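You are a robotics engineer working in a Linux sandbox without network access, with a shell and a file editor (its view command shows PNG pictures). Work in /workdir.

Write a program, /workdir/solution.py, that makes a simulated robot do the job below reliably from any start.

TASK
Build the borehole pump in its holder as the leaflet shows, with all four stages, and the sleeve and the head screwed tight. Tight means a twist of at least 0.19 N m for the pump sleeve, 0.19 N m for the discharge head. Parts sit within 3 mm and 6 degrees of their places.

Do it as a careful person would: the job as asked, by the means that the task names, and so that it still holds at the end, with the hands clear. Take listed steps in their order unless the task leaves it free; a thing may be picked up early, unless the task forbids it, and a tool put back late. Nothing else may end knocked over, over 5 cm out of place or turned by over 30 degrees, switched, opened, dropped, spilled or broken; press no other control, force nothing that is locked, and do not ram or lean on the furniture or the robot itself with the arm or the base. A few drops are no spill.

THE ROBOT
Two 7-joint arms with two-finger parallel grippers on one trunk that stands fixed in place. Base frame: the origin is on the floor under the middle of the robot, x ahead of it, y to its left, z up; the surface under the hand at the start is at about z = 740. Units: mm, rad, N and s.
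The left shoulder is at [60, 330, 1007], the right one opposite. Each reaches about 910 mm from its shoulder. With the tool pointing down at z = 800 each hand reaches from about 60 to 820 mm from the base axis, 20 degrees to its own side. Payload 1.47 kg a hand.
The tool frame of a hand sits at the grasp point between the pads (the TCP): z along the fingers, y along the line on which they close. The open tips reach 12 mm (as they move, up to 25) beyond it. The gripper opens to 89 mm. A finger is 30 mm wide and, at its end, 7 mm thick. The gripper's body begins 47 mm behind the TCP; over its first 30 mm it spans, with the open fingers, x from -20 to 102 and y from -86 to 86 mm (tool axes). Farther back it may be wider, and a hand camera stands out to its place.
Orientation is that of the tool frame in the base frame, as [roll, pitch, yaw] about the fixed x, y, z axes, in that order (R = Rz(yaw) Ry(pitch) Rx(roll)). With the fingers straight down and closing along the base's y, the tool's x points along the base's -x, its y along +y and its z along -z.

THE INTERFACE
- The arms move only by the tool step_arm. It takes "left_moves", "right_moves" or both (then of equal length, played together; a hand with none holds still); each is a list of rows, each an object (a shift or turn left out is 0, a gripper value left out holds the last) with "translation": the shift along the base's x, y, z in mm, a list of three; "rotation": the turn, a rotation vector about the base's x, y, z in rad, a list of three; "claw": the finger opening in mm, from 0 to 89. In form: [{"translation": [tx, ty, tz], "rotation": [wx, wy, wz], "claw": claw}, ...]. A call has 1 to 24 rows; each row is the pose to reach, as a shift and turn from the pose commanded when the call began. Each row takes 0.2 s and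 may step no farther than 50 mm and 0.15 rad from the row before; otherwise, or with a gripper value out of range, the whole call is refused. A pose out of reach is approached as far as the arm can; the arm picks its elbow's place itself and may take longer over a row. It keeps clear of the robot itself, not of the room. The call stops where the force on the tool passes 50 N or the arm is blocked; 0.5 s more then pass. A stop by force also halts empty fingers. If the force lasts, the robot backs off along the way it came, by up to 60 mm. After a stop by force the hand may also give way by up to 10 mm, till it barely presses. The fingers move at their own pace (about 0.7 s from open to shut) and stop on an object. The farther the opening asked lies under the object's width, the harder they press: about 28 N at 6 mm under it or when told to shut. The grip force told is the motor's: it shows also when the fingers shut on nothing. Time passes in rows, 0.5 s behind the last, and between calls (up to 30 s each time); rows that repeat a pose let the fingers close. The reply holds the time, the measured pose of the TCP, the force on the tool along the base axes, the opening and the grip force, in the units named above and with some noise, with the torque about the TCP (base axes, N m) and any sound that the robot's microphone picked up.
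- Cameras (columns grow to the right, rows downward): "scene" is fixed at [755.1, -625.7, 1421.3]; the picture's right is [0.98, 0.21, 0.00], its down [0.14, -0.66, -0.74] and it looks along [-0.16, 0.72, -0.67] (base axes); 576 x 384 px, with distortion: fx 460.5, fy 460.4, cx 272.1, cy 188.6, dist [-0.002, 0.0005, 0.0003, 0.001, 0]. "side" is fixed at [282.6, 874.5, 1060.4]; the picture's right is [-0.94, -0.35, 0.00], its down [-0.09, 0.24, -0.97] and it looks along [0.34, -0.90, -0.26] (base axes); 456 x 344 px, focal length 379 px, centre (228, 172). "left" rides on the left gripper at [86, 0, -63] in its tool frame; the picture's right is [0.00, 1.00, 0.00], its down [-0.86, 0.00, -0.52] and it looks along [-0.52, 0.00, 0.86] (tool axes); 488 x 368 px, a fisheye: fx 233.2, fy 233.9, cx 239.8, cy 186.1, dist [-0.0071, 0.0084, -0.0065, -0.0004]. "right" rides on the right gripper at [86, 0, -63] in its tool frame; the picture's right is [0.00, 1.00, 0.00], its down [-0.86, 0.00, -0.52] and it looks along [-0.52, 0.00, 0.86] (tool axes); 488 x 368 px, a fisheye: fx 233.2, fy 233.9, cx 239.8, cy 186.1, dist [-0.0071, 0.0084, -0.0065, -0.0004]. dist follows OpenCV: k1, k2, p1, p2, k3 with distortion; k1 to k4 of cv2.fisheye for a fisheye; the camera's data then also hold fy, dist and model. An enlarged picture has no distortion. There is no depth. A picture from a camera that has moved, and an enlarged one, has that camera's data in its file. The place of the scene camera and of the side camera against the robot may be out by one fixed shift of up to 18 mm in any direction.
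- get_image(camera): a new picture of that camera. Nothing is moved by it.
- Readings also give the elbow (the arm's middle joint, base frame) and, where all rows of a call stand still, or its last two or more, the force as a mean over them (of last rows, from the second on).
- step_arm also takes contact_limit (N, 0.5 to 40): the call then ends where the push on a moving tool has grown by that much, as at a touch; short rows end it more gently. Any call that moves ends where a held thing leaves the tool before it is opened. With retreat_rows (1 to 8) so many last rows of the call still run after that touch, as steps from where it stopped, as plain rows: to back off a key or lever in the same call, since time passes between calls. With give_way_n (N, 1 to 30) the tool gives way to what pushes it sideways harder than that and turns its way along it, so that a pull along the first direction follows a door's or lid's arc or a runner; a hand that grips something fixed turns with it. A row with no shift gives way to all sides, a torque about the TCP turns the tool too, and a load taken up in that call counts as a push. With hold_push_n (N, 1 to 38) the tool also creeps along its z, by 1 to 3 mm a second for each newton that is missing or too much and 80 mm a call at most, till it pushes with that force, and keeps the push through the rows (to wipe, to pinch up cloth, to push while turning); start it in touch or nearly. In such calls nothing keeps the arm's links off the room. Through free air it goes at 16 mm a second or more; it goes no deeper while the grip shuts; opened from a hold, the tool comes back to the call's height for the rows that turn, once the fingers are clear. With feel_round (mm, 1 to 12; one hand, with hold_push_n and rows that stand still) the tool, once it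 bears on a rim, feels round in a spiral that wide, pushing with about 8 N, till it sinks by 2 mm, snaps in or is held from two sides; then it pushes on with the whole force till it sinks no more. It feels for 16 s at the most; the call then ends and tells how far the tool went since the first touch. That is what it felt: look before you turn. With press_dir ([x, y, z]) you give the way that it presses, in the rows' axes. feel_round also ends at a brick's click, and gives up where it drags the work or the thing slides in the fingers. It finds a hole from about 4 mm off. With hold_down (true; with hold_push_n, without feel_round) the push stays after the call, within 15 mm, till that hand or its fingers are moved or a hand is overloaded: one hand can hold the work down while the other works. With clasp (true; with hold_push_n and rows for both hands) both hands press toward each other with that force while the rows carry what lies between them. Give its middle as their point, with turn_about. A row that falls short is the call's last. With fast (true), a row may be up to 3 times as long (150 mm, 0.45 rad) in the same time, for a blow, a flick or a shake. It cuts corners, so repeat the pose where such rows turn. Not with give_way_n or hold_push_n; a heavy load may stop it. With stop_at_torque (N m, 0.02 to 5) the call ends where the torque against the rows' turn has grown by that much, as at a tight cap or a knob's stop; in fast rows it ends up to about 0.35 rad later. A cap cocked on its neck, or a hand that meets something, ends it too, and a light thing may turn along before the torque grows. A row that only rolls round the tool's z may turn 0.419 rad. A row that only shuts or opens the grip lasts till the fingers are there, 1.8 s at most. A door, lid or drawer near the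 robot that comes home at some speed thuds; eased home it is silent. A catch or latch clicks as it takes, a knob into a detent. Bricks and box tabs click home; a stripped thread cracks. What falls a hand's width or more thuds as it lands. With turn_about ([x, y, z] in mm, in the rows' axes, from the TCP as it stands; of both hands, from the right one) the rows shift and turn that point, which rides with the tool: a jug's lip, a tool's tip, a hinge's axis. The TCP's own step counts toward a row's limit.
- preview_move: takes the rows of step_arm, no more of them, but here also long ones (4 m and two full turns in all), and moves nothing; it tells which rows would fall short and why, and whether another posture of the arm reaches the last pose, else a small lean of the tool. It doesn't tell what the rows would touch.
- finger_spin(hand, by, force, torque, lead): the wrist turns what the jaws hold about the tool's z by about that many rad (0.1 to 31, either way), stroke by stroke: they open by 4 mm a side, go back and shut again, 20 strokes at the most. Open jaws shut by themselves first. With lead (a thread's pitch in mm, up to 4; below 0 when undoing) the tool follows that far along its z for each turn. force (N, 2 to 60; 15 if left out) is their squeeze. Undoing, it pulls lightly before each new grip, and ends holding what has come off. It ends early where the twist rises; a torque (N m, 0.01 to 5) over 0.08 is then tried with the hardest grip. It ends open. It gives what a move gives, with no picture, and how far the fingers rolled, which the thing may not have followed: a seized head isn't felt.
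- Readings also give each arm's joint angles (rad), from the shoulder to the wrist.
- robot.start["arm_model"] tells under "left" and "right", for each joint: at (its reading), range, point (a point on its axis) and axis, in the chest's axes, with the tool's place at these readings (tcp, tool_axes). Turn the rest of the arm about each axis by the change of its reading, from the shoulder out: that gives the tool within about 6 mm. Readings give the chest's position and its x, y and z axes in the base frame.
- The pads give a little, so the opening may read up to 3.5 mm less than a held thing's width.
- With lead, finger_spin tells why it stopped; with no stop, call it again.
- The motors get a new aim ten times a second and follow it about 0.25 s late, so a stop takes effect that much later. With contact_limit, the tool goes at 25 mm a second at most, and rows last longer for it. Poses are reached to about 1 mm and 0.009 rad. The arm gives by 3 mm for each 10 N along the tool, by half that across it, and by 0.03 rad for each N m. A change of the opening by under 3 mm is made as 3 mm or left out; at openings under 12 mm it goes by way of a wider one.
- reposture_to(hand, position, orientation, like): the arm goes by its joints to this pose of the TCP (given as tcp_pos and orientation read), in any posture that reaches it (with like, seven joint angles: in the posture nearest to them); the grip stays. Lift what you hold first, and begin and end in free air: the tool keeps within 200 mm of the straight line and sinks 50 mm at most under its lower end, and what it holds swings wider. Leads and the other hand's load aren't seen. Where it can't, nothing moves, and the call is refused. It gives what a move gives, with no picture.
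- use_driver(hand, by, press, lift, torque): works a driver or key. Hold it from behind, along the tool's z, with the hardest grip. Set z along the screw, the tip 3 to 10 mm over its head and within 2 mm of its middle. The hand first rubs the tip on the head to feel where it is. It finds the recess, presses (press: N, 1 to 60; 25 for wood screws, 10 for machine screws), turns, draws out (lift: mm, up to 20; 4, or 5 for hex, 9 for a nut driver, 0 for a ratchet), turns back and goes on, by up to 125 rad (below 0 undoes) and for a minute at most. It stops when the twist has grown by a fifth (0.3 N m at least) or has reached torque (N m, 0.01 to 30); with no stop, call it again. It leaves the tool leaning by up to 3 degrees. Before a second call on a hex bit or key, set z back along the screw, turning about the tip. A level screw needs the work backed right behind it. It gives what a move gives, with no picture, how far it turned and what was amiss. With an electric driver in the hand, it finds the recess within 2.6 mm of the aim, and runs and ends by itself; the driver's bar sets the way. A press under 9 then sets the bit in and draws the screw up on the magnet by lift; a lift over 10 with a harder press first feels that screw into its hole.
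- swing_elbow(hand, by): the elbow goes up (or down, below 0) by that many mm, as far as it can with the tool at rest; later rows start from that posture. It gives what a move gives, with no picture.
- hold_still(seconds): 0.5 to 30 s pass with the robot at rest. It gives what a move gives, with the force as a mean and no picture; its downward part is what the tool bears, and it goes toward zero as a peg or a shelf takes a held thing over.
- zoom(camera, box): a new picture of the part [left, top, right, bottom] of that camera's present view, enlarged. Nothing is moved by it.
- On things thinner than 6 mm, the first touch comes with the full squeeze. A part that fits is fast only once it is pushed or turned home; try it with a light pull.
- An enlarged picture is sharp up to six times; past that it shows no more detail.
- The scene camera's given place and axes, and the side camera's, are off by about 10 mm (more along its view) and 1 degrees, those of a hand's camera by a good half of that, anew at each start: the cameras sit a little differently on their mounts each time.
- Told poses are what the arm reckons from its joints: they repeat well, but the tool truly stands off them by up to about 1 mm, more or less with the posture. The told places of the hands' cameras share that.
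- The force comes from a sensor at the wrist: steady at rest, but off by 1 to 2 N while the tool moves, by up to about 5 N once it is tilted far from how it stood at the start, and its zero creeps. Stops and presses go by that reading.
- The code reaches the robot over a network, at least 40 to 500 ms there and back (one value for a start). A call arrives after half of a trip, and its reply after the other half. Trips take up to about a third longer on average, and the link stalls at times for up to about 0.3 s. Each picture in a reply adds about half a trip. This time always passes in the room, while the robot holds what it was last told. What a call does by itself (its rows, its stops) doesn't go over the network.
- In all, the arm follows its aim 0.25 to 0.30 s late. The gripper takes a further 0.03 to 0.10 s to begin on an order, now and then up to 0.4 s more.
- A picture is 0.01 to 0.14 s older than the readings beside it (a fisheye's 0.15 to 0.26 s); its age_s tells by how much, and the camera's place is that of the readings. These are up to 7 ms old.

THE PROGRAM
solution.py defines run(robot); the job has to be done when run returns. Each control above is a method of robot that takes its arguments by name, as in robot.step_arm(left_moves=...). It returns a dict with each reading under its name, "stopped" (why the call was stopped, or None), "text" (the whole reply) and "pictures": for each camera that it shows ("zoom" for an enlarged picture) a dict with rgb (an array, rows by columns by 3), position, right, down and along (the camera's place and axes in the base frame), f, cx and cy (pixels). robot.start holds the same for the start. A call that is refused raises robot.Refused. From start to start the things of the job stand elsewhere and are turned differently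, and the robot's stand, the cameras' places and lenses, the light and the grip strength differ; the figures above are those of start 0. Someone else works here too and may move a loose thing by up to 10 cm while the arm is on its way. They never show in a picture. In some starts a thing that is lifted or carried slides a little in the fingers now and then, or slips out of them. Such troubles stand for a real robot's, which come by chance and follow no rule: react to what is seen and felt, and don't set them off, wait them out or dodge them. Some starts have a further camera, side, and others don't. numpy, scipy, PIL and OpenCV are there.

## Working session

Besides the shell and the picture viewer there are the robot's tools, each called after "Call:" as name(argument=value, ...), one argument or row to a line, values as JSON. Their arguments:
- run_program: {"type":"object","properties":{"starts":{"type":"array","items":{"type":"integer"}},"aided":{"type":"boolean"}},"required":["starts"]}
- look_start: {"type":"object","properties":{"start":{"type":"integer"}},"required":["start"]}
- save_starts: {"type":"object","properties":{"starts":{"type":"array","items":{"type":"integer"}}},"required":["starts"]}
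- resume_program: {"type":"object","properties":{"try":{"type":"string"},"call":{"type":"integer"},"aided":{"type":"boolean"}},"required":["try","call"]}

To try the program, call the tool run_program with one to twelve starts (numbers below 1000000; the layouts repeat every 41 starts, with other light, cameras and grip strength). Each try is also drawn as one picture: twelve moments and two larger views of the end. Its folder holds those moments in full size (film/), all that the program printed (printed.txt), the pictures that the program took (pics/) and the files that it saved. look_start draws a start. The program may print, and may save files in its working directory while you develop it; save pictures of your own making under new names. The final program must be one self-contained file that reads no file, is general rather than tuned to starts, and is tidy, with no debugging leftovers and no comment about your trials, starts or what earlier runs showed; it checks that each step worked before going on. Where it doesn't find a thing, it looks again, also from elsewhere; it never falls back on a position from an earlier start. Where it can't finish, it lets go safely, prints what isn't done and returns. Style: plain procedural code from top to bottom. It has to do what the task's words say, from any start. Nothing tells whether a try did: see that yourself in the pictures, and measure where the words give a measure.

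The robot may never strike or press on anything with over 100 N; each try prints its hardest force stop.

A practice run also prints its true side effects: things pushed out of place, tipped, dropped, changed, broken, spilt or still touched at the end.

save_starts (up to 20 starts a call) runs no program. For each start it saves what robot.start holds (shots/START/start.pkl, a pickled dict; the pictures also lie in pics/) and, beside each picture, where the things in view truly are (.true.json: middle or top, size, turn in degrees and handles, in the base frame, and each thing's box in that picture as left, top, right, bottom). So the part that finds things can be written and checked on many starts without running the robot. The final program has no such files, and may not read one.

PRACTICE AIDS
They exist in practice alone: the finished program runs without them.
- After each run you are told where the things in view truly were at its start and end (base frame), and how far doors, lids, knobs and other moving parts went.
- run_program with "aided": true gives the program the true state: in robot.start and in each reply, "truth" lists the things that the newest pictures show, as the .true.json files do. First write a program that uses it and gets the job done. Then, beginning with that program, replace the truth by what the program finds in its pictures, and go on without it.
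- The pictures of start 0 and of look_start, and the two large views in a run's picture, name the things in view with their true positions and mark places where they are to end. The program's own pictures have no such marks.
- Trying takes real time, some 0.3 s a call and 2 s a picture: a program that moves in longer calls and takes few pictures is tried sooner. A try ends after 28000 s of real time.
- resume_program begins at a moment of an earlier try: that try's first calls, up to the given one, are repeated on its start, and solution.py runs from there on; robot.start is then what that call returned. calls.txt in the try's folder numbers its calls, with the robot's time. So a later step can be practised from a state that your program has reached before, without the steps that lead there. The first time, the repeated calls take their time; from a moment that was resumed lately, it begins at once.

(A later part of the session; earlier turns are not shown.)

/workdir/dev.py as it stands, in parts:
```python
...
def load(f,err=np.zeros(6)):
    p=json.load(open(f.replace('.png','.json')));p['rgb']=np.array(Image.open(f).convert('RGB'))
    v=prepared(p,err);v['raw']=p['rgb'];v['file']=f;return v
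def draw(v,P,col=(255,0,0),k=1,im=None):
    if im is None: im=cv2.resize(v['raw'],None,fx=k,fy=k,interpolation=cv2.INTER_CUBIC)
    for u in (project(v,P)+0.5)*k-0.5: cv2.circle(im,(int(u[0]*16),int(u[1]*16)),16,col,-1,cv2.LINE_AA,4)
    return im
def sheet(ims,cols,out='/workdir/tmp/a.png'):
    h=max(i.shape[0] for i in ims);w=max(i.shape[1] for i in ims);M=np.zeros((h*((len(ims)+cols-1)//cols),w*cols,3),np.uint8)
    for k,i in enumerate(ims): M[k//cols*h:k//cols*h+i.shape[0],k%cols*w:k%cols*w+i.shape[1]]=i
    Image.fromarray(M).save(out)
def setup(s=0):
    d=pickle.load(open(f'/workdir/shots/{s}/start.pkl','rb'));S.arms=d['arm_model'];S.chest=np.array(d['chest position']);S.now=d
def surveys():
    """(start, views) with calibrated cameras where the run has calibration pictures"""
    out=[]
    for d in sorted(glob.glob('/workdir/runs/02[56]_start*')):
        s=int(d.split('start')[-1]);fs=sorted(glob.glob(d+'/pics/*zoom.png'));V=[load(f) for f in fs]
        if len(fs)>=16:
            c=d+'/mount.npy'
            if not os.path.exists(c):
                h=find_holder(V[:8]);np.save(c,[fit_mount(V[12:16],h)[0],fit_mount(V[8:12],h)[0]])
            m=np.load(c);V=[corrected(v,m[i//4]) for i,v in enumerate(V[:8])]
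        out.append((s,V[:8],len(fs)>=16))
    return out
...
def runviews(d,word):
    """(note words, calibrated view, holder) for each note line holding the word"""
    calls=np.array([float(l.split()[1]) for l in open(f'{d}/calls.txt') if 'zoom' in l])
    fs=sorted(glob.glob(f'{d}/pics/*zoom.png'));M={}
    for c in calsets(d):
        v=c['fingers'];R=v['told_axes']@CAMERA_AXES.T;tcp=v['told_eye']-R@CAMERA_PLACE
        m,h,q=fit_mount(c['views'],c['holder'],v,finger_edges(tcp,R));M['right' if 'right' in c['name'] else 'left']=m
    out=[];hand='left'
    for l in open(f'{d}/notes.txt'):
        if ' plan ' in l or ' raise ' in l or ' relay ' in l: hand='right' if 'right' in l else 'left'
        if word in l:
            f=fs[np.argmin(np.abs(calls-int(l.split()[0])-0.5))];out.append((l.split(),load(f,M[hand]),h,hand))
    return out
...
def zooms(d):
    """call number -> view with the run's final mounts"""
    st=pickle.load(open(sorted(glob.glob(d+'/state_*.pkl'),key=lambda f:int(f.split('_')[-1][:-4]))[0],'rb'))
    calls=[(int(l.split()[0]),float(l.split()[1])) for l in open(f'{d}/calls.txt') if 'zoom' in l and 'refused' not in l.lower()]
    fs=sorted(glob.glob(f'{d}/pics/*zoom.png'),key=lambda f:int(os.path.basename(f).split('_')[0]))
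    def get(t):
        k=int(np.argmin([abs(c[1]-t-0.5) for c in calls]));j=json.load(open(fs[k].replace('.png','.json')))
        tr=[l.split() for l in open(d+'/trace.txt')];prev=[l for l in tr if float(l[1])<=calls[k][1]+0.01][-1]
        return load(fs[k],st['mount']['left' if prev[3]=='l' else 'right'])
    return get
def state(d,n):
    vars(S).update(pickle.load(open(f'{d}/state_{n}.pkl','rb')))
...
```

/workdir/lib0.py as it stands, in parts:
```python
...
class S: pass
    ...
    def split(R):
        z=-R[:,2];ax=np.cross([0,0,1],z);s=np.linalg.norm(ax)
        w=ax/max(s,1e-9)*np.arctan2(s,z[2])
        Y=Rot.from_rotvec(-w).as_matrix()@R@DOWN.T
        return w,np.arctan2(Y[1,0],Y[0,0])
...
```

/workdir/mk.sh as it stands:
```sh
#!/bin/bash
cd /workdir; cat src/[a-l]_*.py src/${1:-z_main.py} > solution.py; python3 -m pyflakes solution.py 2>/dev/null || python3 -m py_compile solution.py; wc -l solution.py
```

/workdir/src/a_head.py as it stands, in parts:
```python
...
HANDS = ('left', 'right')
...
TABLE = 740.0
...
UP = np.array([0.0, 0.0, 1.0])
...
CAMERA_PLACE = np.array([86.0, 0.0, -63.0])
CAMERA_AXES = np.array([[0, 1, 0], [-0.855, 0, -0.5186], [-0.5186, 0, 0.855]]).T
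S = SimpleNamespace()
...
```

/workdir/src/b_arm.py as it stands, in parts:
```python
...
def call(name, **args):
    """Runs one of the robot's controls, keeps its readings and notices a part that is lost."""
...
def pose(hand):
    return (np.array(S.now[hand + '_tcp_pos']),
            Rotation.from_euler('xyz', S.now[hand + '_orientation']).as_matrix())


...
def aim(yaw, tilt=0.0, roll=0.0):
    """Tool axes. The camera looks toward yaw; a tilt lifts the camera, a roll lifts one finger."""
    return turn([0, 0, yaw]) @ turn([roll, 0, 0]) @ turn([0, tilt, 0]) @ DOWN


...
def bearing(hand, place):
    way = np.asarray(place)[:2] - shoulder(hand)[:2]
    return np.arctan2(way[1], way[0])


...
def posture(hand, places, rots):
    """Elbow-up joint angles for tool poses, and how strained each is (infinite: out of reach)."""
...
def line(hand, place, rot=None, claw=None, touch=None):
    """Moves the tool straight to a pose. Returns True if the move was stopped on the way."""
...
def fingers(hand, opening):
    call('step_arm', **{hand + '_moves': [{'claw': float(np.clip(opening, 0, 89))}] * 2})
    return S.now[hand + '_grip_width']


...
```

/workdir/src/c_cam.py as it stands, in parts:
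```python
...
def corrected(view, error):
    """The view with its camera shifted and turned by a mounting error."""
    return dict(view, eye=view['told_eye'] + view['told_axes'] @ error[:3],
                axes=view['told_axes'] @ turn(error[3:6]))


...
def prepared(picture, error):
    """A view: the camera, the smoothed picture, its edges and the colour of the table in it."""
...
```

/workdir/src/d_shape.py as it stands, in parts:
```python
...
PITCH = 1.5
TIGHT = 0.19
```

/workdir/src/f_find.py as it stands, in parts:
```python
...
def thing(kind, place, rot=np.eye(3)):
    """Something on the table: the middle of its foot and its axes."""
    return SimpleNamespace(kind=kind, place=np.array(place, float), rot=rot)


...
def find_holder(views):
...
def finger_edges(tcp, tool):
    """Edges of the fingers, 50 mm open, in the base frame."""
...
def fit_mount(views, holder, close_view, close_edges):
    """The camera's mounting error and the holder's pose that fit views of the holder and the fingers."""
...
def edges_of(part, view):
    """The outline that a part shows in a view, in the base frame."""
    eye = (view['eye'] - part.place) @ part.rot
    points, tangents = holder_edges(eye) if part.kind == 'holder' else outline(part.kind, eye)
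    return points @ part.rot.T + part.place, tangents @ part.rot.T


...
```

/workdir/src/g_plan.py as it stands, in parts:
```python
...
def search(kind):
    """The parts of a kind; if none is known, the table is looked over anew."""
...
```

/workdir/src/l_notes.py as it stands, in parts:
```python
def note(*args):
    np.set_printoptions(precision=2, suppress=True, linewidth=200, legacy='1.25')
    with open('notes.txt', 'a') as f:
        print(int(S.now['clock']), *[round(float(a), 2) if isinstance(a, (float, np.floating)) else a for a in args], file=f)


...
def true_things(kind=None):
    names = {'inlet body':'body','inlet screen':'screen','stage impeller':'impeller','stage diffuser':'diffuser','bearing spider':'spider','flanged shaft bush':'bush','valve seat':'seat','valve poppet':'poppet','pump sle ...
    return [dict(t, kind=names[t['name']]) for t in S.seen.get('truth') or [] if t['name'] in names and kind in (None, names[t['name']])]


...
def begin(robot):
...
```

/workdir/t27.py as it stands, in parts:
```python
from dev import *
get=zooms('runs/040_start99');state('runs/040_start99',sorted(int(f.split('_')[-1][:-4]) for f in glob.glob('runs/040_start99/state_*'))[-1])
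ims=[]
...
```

```bash
cd /workdir; cat > t1.py <<'EOF'
from dev import *
import re
ims=[]
for d in ['runs/040_start99','runs/040_start128','runs/040_start164','runs/040_start95','runs/040_start180','runs/040_start123']:
    n=sorted(int(f.split('_')[-1][:-4]) for f in glob.glob(d+'/state_*.pkl'))[1]
    state(d,n)
    l=[l for l in open(d+'/notes.txt') if 'axis sleeve' in l][0]
    t=int(l.split()[0]); sh=np.array([float(x) for x in re.search(r'\[(.*)\]',l).group(1).split()])
    v=zooms(d)(t)
    p=thing('sleeve',[*(S.holder.place[:2]+sh),TABLE+42])
    im=draw(v,edges_of(p,v)[0],k=1.4 if v['raw'].shape[0]<500 else 1)
    print(d,S.holder.place,sh,v['raw'].shape)
    ims.append(im)
sheet(ims,3)
EOF
python3 t1.py
```

```text
runs/040_start99 [620.19  79.94 740.  ] [1.3  2.91] (488, 488, 3)
runs/040_start128 [569.91 128.31 740.  ] [0.21 2.92] (488, 488, 3)
runs/040_start164 [571.76  79.33 740.  ] [-0.82  2.76] (488, 488, 3)
runs/040_start95 [570.31 -20.19 740.  ] [-2.53 -0.9 ] (488, 488, 3)
runs/040_start180 [570.69  29.25 740.  ] [-2.78  0.61] (488, 488, 3)
runs/040_start123 [570.15  79.73 740.  ] [-2.1 -0.8] (488, 488, 3)
```

View /workdir/tmp/a.png

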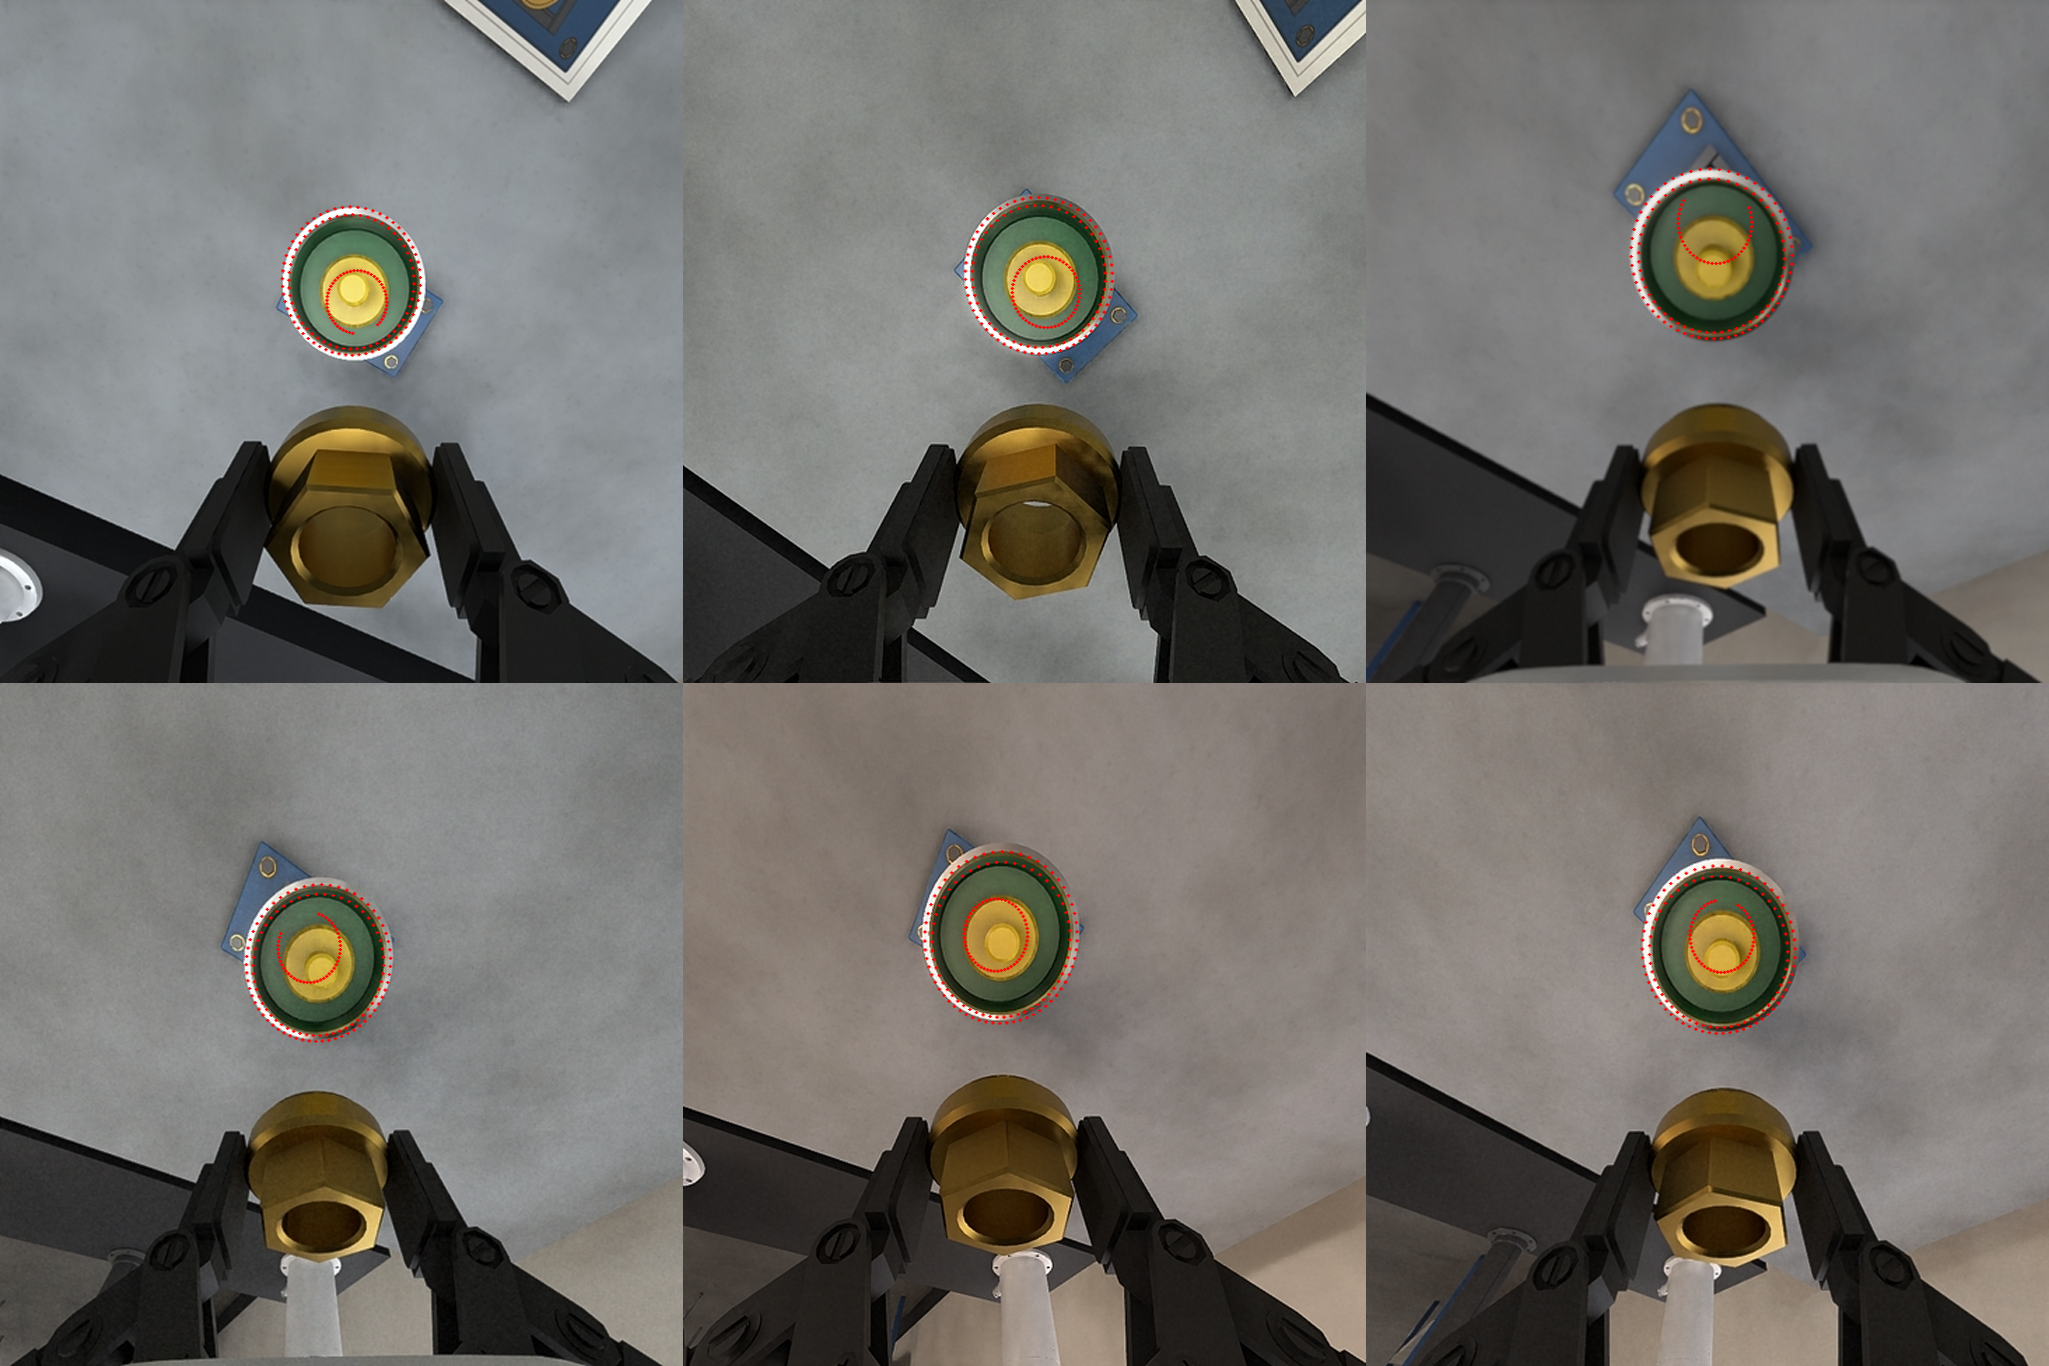

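```bash
cd /workdir; cat > t2.py <<'EOF'
from dev import *
setup(0)
H={}
for s in range(41):
    for f in glob.glob(f'/workdir/shots/{s}/pics/*.true.json'):
        j=json.load(open(f))
        for t in j['things']:
            if 'holder' in t['name']: H[s]=t['centre']
if not H: print(j.keys(), [t['name'] for t in j['things']])
P={}
for d in sorted(glob.glob('runs/0[2-4]*_start*')):
    s=int(d.split('start')[-1])%41
    if os.path.exists(d+'/notes.txt'):
        for l in open(d+'/notes.txt'):
            if ' mount ' in l:
                try: P[s]=[round(float(x),-1) for x in l.split('[')[2].split(']')[0].split()[:2]]
                except Exception: pass
print(H);print(sorted(P.items()))
for x in (570,620,670):
    for y in (-20,30,80,130,180):
        out=[]
        for hand in HANDS:
            for z in (945,995):
                j,c=posture(hand,[x,y,z],aim(bearing(hand,[x,y])+np.pi))
                out.append((round(j[0,3],2),round(c[0],1)))
        print(x,y,out)
EOF
python3 t2.py
```

```text
dict_keys(['time_s', 'things']) ['inlet body', 'inlet screen', 'stage impeller', 'stage diffuser', 'stage impeller', 'stage diffuser', 'stage impeller', 'stage diffuser', 'stage impeller', 'stage diffuser', 'bearing spider', 'flanged shaft bush', 'valve seat', 'valve poppet', 'pump sleeve', 'discharge head']
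{}
[(0, [570.0, 80.0]), (1, [570.0, 80.0]), (2, [570.0, 30.0]), (3, [570.0, 130.0]), (4, [670.0, 80.0]), (5, [570.0, 130.0]), (6, [570.0, 80.0]), (7, [570.0, -20.0]), (8, [570.0, -20.0]), (9, [570.0, 80.0]), (10, [570.0, 30.0]), (11, [570.0, 180.0]), (12, [620.0, 80.0]), (13, [570.0, -20.0]), (14, [620.0, 130.0]), (16, [570.0, 30.0]), (17, [620.0, 80.0]), (21, [570.0, 80.0]), (25, [570.0, 30.0]), (28, [570.0, 80.0])]
570 -20 [(np.float64(1.38), np.float64(0.0)), (np.float64(1.25), np.float64(0.0)), (np.float64(1.51), np.float64(0.0)), (np.float64(1.39), np.float64(0.0))]
570 30 [(np.float64(1.54), np.float64(0.0)), (np.float64(1.42), np.float64(0.0)), (np.float64(1.34), np.float64(0.0)), (np.float64(1.21), np.float64(0.0))]
570 80 [(np.float64(1.66), np.float64(0.0)), (np.float64(1.55), np.float64(0.0)), (np.float64(1.12), np.float64(0.0)), (np.float64(0.96), np.float64(0.0))]
570 130 [(np.float64(1.75), np.float64(0.0)), (np.float64(1.65), np.float64(0.0)), (np.float64(0.77), np.float64(0.7)), (np.float64(0.4), np.float64(inf))]
570 180 [(np.float64(1.83), np.float64(0.0)), (np.float64(1.73), np.float64(0.0)), (np.float64(0.3), np.float64(inf)), (np.float64(0.3), np.float64(inf))]
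620 -20 [(np.float64(1.07), np.float64(0.0)), (np.float64(0.89), np.float64(0.3)), (np.float64(1.23), np.float64(0.0)), (np.float64(1.09), np.float64(0.0))]
620 30 [(np.float64(1.27), np.float64(0.0)), (np.float64(1.13), np.float64(0.0)), (np.float64(1.02), np.float64(0.0)), (np.float64(0.82), np.float64(0.5))]
620 80 [(np.float64(1.41), np.float64(0.0)), (np.float64(1.29), np.float64(0.0)), (np.float64(0.62), np.float64(1.3)), (np.float64(0.24), np.float64(inf))]
620 130 [(np.float64(1.52), np.float64(0.0)), (np.float64(1.4), np.float64(0.0)), (np.float64(0.3), np.float64(inf)), (np.float64(0.3), np.float64(inf))]
620 180 [(np.float64(1.6), np.float64(0.0)), (np.float64(1.49), np.float64(0.0)), (np.float64(0.3), np.float64(inf)), (np.float64(0.3), np.float64(inf))]
670 -20 [(np.float64(0.4), np.float64(inf)), (np.float64(0.3), np.float64(inf)), (np.float64(0.8), np.float64(0.6)), (np.float64(0.4), np.float64(inf))]
670 30 [(np.float64(0.87), np.float64(0.3)), (np.float64(0.51), np.float64(1.8)), (np.float64(0.53), np.float64(inf)), (np.float64(0.3), np.float64(inf))]
670 80 [(np.float64(1.08), np.float64(0.0)), (np.float64(0.9), np.float64(0.2)), (np.float64(0.3), np.float64(inf)), (np.float64(0.3), np.float64(inf))]
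670 130 [(np.float64(1.22), np.float64(0.0)), (np.float64(1.07), np.float64(0.0)), (np.float64(0.3), np.float64(inf)), (np.float64(0.3), np.float64(inf))]
670 180 [(np.float64(1.32), np.float64(0.0)), (np.float64(1.18), np.float64(0.0)), (np.float64(0.3), np.float64(inf)), (np.float64(0.3), np.float64(inf))]
```

```bash
cd /workdir; cat > t2.py <<'EOF'
from dev import *
out=[]
for s in range(41):
    d=pickle.load(open(f'/workdir/shots/{s}/start.pkl','rb'))
    v=prepared(d['pictures']['scene'],np.zeros(6))
    h=find_holder([v])
    out.append((s,None if h is None else (int(h.place[0]),int(h.place[1]),int(np.degrees(np.arctan2(h.rot[1,0],h.rot[0,0]))))))
print(out)
EOF
python3 t2.py; ls runs | awk -F'_start' '$1+0>=31{print $2%41}' | sort -n | uniq -c | awk '{printf "%s:%s ",$2,$1}'
```

```text
[(0, (564, 56, 0)), (1, (572, 92, 0)), (2, (582, 14, 2)), (3, (590, 126, 5)), (4, (672, 42, 0)), (5, (540, 132, 0)), (6, (586, 6, -11)), (7, (570, -46, -2)), (8, (586, 30, 0)), (9, (592, 58, 0)), (10, (542, 56, 0)), (11, (584, 192, 0)), (12, (612, 132, -2)), (13, (552, -24, -2)), (14, (662, 114, -2)), (15, (568, 144, -2)), (16, (560, 44, 0)), (17, (628, 60, 0)), (18, (652, 76, 0)), (19, (568, 112, 0)), (20, (554, 188, -2)), (21, (564, 88, 2)), (22, (564, -48, 0)), (23, (614, -16, -2)), (24, (572, -20, 0)), (25, (618, -4, 5)), (26, (556, 204, 0)), (27, (592, 60, 0)), (28, (548, 90, 0)), (29, (578, -10, 0)), (30, (580, 62, 0)), (31, (544, 62, 0)), (32, (580, 66, 0)), (33, (568, 62, 0)), (34, (548, -46, 0)), (35, (632, 2, 0)), (36, (560, 92, 0)), (37, (584, 32, 5)), (38, (562, -32, -2)), (39, (590, 80, 0)), (40, (552, 198, -2))]
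0:5 1:1 2:4 3:1 4:4 5:3 6:2 7:2 8:1 9:1 10:1 11:1 12:1 13:3 14:2 16:2 17:3 21:1 25:3 28:2 
```

```bash
cd /workdir; cat > src/y_exp.py <<'EOF'


def show(tag, hand):
    call('zoom', camera='scene', box=[150, 0, 450, 300])
    for t in true_things('head') + true_things('sleeve'):
        note(tag, t['kind'], t['centre'], t.get('tilt'), t.get('yaw'), pose(hand)[0], S.now[hand + '_grip_width'], S.now[hand + '_wrist_force'], S.now[hand + '_moment'])


def run(robot):
    begin(robot)
    hand = min(HANDS, key=lambda hand: np.linalg.norm(pose(hand)[0] - S.holder.place))
    show('start', hand)
    reply = call('finger_spin', hand=hand, by=-25, force=30, torque=1, lead=-PITCH)
    note(reply['stopped'], reply['text'].splitlines()[-3:])
    show('undone', hand)
    line(hand, pose(hand)[0] + 20 * UP, touch=8)
    show('lifted', hand)
EOF
./mk.sh y_exp.py; grep -n fing runs/040_start123/trace.txt | cut -c1-100; ls runs/040_start123/state*
```

```text
1555 solution.py
295:364 722.5 fing l [569.6, 80.7, 913.7] [-3.129, 0.003, -1.958] 71.6 [-0.1, 0.3, 0.4] [0.154, 0.38
296:365 756.2 fing l [569.7, 80.6, 912.3] [-3.134, -0.017, -0.806] 71.6 [-0.2, 0.0, 0.4] [0.274, 0.3
317:390 850.1 fing r [569.5, 80.0, 944.8] [-3.129, 0.012, -0.642] 71.6 [0.4, 0.4, 0.3] [0.703, 0.679
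318:391 886.1 fing r [569.8, 79.6, 943.8] [-3.126, -0.005, 0.487] 71.6 [0.0, 0.5, 0.6] [0.571, 0.684
runs/040_start123/state_109.pkl
runs/040_start123/state_129.pkl
runs/040_start123/state_148.pkl
runs/040_start123/state_167.pkl
runs/040_start123/state_185.pkl
runs/040_start123/state_204.pkl
runs/040_start123/state_224.pkl
runs/040_start123/state_242.pkl
runs/040_start123/state_259.pkl
runs/040_start123/state_276.pkl
runs/040_start123/state_294.pkl
runs/040_start123/state_311.pkl
runs/040_start123/state_368.pkl
runs/040_start123/state_49.pkl
runs/040_start123/state_72.pkl
runs/040_start123/state_91.pkl
```

Call:
resume_program(
  try="040_start99",
  call=440,
  aided=true,
)

```text
start 99: the program ran to its end; ended at 869 s after 5 calls; force stops 0; side effects: none; picture: runs/042_start99/film.png
truly, at the start (base frame, mm): inlet body middle [878.0, -80.0, 813.0], turned 21.0 degrees; inlet screen middle [510.0, 362.0, 752.0], turned 58.0 degrees; stage impeller middle [563.0, 508.0, 749.0], turned -131.0 degrees; stage diffuser middle [614.0, -73.0, 750.0], turned 117.0 degrees; stage impeller middle [703.0, 230.0, 749.0], turned -45.0 degrees; stage diffuser middle [351.0, -205.0, 750.0], turned -112.0 degrees; stage impeller middle [749.0, 10.0, 749.0], turned -36.0 degrees; stage diffuser middle [697.0, -249.0, 750.0], turned 121.0 degrees; stage impeller middle [573.0, 278.0, 749.0], turned -167.0 degrees; stage diffuser middle [526.0, 19.0, 750.0], turned 76.0 degrees; bearing spider middle [528.0, 176.0, 748.0], turned -157.0 degrees; flanged shaft bush middle [696.0, 395.0, 752.0], turned 126.0 degrees; valve seat middle [541.0, -155.0, 749.0], turned 174.0 degrees; valve poppet middle [399.0, 17.0, 754.0], turned -170.0 degrees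; pump sleeve middle [741.0, 111.0, 769.0], turned -110.0 degrees; discharge head middle [737.0, -114.0, 762.0], turned -79.0 degrees
truly, at the end (base frame, mm): inlet body middle [620.0, 80.0, 821.0], turned -89.0 degrees; inlet screen middle [620.0, 80.0, 770.0], turned 114.0 degrees; pump sleeve middle [620.0, 80.0, 852.0], turned 20.0 degrees; discharge head middle [620.0, 80.0, 938.0], turned -111.0 degrees; borehole pump leaflet middle [942.0, 219.0, 873.0], turned -90.0 degrees
```

```bash
cd /workdir; cat runs/042_start99/notes.txt | cut -c1-360; cat runs/042_start99/trace.txt | cut -c1-400
```

```text
795 start head [619.0, 80.0, 937.0] 14 -4.0 [621.2  82.5 944.8] 68.4 [0.1, 0.4, -0.3] [-0.09, 0.02, -0.01]
795 start sleeve [620.0, 80.0, 850.0] 0 -61.0 [621.2  82.5 944.8] 68.4 [0.1, 0.4, -0.3] [-0.09, 0.02, -0.01]
866 None ['chest axes: [[1.0, 0.0, 0.0], [0.0, 1.0, 0.0], [0.0, 0.0, 1.0]]', 'fingers rolled: -10.908', 'strokes: 7']
866 undone head [620.0, 80.0, 938.0] 0 -111.0 [620.   80.7 947.7] 72.4 [-0.1, 0.6, -0.3] [-0.11, -0.03, -0.01]
866 undone sleeve [620.0, 80.0, 852.0] 0 20.0 [620.   80.7 947.7] 72.4 [-0.1, 0.6, -0.3] [-0.11, -0.03, -0.01]
868 lifted head [620.0, 80.0, 938.0] 0 -111.0 [618.   78.8 967.2] 72.4 [-0.4, 0.9, -0.3] [-0.17, -0.06, 0.0]
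868 lifted sleeve [620.0, 80.0, 852.0] 0 20.0 [618.   78.8 967.2] 72.4 [-0.4, 0.9, -0.3] [-0.17, -0.06, 0.0]
422 866.5 fing r [620.0, 80.7, 947.7] [-3.138, 0.0, -2.524] 72.4 [-0.1, 0.6, -0.3] [0.414, 1.11, 0.876, 0.532, -0.768, 1.663, -2.944] ['fingers rolled: -10.908', 'strokes: 7']
424 868.8 step r [618.0, 78.8, 967.2] [-3.138, 0.007, -2.524] 72.4 [-0.4, 0.9, -0.3] [0.499, 1.138, 0.813, 0.358, -0.738, 1.74, -2.998] ["right joints allow a turn about the tool's z of: [0.0, 0.0]"]
```

```bash
cd /workdir; cat > src/y_exp.py <<'EOF'


def show(tag, hand):
    call('zoom', camera='scene', box=[150, 0, 450, 300])
    for t in true_things('head') + true_things('sleeve'):
        note(tag, t['kind'], t['centre'], t.get('tilt'), t.get('yaw'), pose(hand)[0], S.now[hand + '_grip_width'], S.now[hand + '_wrist_force'], S.now[hand + '_moment'])


def run(robot):
    begin(robot)
    hand = min(HANDS, key=lambda hand: np.linalg.norm(pose(hand)[0] - S.holder.place))
    show('start', hand)
    fingers(hand, 49)
    show('gripped', hand)
    here = pose(hand)[0]
    note(line(hand, here + 8 * UP, touch=10))
    show('lifted', hand)
    note(line(hand, here, touch=6))
    show('lowered', hand)
    fingers(hand, 68)
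    show('open', hand)
    reply = call('finger_spin', hand=hand, by=5, force=20, torque=2 * TIGHT, lead=PITCH)
    note(reply['stopped'], reply['text'].splitlines()[-3:])
    show('spun', hand)
EOF
./mk.sh y_exp.py
```

```text
1562 solution.py
```

Call:
resume_program(
  try="040_start99",
  call=442,
  aided=true,
)

```text
start 99: the program ran to its end; ended at 931 s after 11 calls; force stops 0; side effects: none; picture: runs/043_start99/film.png
truly, at the start (base frame, mm): inlet body middle [878.0, -80.0, 813.0], turned 21.0 degrees; inlet screen middle [510.0, 362.0, 752.0], turned 58.0 degrees; stage impeller middle [563.0, 508.0, 749.0], turned -131.0 degrees; stage diffuser middle [614.0, -73.0, 750.0], turned 117.0 degrees; stage impeller middle [703.0, 230.0, 749.0], turned -45.0 degrees; stage diffuser middle [351.0, -205.0, 750.0], turned -112.0 degrees; stage impeller middle [749.0, 10.0, 749.0], turned -36.0 degrees; stage diffuser middle [697.0, -249.0, 750.0], turned 121.0 degrees; stage impeller middle [573.0, 278.0, 749.0], turned -167.0 degrees; stage diffuser middle [526.0, 19.0, 750.0], turned 76.0 degrees; bearing spider middle [528.0, 176.0, 748.0], turned -157.0 degrees; flanged shaft bush middle [696.0, 395.0, 752.0], turned 126.0 degrees; valve seat middle [541.0, -155.0, 749.0], turned 174.0 degrees; valve poppet middle [399.0, 17.0, 754.0], turned -170.0 degrees; pump sleeve middle [741.0, 111.0, 769.0], turned -110.0 degrees; discharge head middle [737.0, -114.0, 762.0], turned -79.0 degrees
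truly, at the end (base frame, mm): inlet body middle [620.0, 80.0, 821.0], turned -92.0 degrees; inlet screen middle [620.0, 80.0, 770.0], turned 111.0 degrees; pump sleeve middle [620.0, 80.0, 850.0], turned -62.0 degrees; discharge head middle [620.0, 81.0, 937.0], turned -95.0 degrees; borehole pump leaflet middle [942.0, 219.0, 873.0], turned -90.0 degrees
```

```bash
cd /workdir; cat runs/043_start99/notes.txt | cut -c1-360
```

```text
906 start head [620.0, 81.0, 937.0] 15 -167.0 [619.2  80.6 948. ] 72.4 [-0.1, 0.9, 0.0] [-0.16, -0.02, -0.01]
906 start sleeve [620.0, 80.0, 850.0] 0 -62.0 [619.2  80.6 948. ] 72.4 [-0.1, 0.9, 0.0] [-0.16, -0.02, -0.01]
907 gripped head [620.0, 81.0, 937.0] 15 -167.0 [619.3  80.5 948. ] 58.0 [0.2, 0.5, -0.1] [-0.16, -0.02, -0.02]
907 gripped sleeve [620.0, 80.0, 850.0] 0 -62.0 [619.3  80.5 948. ] 58.0 [0.2, 0.5, -0.1] [-0.16, -0.02, -0.02]
908 False
908 lifted head [620.0, 81.0, 945.0] 15 -167.0 [618.7  80.8 955.9] 58.0 [-0.2, 0.5, -3.7] [-0.1, -0.03, 0.0]
908 lifted sleeve [620.0, 80.0, 850.0] 0 -62.0 [618.7  80.8 955.9] 58.0 [-0.2, 0.5, -3.7] [-0.1, -0.03, 0.0]
910 False
910 lowered head [621.0, 80.0, 937.0] 15 -167.0 [620.   80.3 948.5] 58.0 [-0.4, 1.2, -3.2] [-0.16, -0.05, -0.01]
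910 lowered sleeve [620.0, 80.0, 850.0] 0 -62.0 [620.   80.3 948.5] 58.0 [-0.4, 1.2, -3.2] [-0.16, -0.05, -0.01]
911 open head [621.0, 81.0, 937.0] 15 -168.0 [620.1  80.3 948.4] 67.7 [-0.1, 0.8, -0.2] [-0.14, -0.03, -0.01]
911 open sleeve [620.0, 80.0, 850.0] 0 -62.0 [620.1  80.3 948.4] 67.7 [-0.1, 0.8, -0.2] [-0.14, -0.03, -0.01]
930 None ['chest axes: [[1.0, 0.0, 0.0], [0.0, 1.0, 0.0], [0.0, 0.0, 1.0]]', 'fingers rolled: 4.992', 'strokes: 3']
930 spun head [620.0, 81.0, 937.0] 15 -95.0 [619.9  80.7 948.5] 72.4 [-0.3, 0.4, -0.2] [-0.1, -0.06, 0.0]
930 spun sleeve [620.0, 80.0, 850.0] 0 -62.0 [619.9  80.7 948.5] 72.4 [-0.3, 0.4, -0.2] [-0.1, -0.06, 0.0]
```

```bash
cd /workdir; grep -h " mount " runs/040_*/notes.txt runs/03[2-6]_*/notes.txt | sed 's/.*mount//' | awk -F'[][]' '{print $1, "|", $6}' | tr -s ' ' | awk '{printf "%s;", $0} NR%4==0{print ""}'; cat > t3.py <<'EOF'
from dev import *
d='runs/040_start99'
fs=sorted(glob.glob(d+'/pics/*zoom.png'),key=lambda f:int(os.path.basename(f).split('_')[0]))
V=[load(f) for f in fs[:18]];h=find_holder(V[:8]);ims=[]
for o in (8,13):
    v=V[o+4];R=v['told_axes']@CAMERA_AXES.T;tcp=v['told_eye']-R@CAMERA_PLACE
    m,h,q=fit_mount(V[o:o+4],h,v,finger_edges(tcp,R));print(m*[1,1,1,100,100,100],h.place,np.array(q))
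    for v in V[o:o+4]:
        v=corrected(v,m);ims.append(draw(v,edges_of(h,v)[0]))
sheet(ims,4)
EOF
python3 t3.py
```

```text
 right | 0.92 0.83 0.86 0.93 0.99; left | 0.94 0.83 0.86 0.83 0.97; right | 0.95 0.82 0.9 0.94 0.92; left | 0.96 0.9 0.88 0.88 0.95;
 right | 0.79 0.81 0.83 0.91 0.64; right | 0.94 0.74 0.57 0.92 0.89; left | 0.94 0.84 0.68 0.84 0.99; right | 0.95 0.83 0.8 0.94 0.95;
 left | 0.96 0.87 0.79 0.9 0.99; right | 0.88 0.82 0.87 0.93 0.93; left | 0.95 0.84 0.84 0.84 0.86; right | 0.93 0.83 0.84 0.46 0.99;
 left | 0.97 0.77 0.89 0.89 1. ; right | 0.93 0.59 0.91 0.93 0.98; left | 0.95 0.84 0.89 0.86 0.97; right | 0.91 0.81 0.87 0.92 0.99;
 left | 0.96 0.87 0.79 0.88 0.96; right | 0.93 0.87 0.9 0.94 0.99; left | 0.95 0.88 0.9 0.87 0.95; right | 0.92 0.8 0.84 0.93 0.98;
 left | 0.94 0.85 0.87 0.87 0.91; right | 0.93 0.87 0.84 0.93 0.98; left | 0.95 0.85 0.9 0.88 1. ; right | 0.95 0.6 0.49 0.95 0.93;
 left | 0.91 0.75 0.9 0.89 0.93; right | 0.95 0.87 0.9 0.93 0.93; left | 0.96 0.89 0.89 0.88 0.95; right | 0.92 0.83 0.87 0.93 0.99;
 left | 0.96 0.86 0.9 0.89 1. ; right | 0.94 0.88 0.56 0.92 0.91; left | 0.94 0.86 0.86 0.56 0.99; right | 0.92 0.82 0.88 0.92 0.97;
 left | 0.96 0.87 0.9 0.86 0.94; right | 0.93 0.81 0.78 0.94 0.98; left | 0.96 0.82 0.89 0.88 0.95; right | 0.94 0.81 0.91 0.94 0.96;
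 left | 0.96 0.87 0.54 0.89 0.99; right | 0.93 0.75 0.87 0.93 0.88; left | 0.95 0.85 0.87 0.87 0.99; right | 0.92 0.86 0.89 0.95 0.99;
 left | 0.95 0.89 0.86 0.86 0.96; right | 0.92 0.75 0.9 0.92 0.88; left | 0.94 0.83 0.86 0.83 0.92; right | 0.93 0.76 0.87 0.82 0.99;
 left | 0.94 0.75 0.8 0.86 0.92; right | 0.94 0.85 0.9 0.94 0.93; left | 0.96 0.89 0.84 0.87 0.95; right | 0.93 0.48 0.85 0.94 0.99;
 left | 0.65 0.84 0.89 0.85 0.95; right | 0.94 0.81 0.86 0.92 0.9 ; left | 0.95 0.86 0.87 0.87 0.99; right | 0.93 0.86 0.88 0.94 0.99;
 left | 0.95 0.89 0.88 0.85 0.97; right | 0.94 0.78 0.59 0.91 0.89; left | 0.94 0.85 0.63 0.82 0.99; right | 0.93 0.85 0.86 0.94 0.99;
 left | 0.94 0.87 0.89 0.88 0.94; right | 0.95 0.79 0.9 0.94 0.94; left | 0.96 0.86 0.66 0.89 0.98;[ 3.48  3.95 10.3   0.61 -0.42 -0.94] [620.91  81.01 740.  ] [0.95 0.64 0.67 0.95 0.92]
[-3.04 -2.15 -3.69  0.97 -0.4  -0.44] [620.23  80.   740.  ] [0.89 0.81 0.9  0.89 0.93]
```

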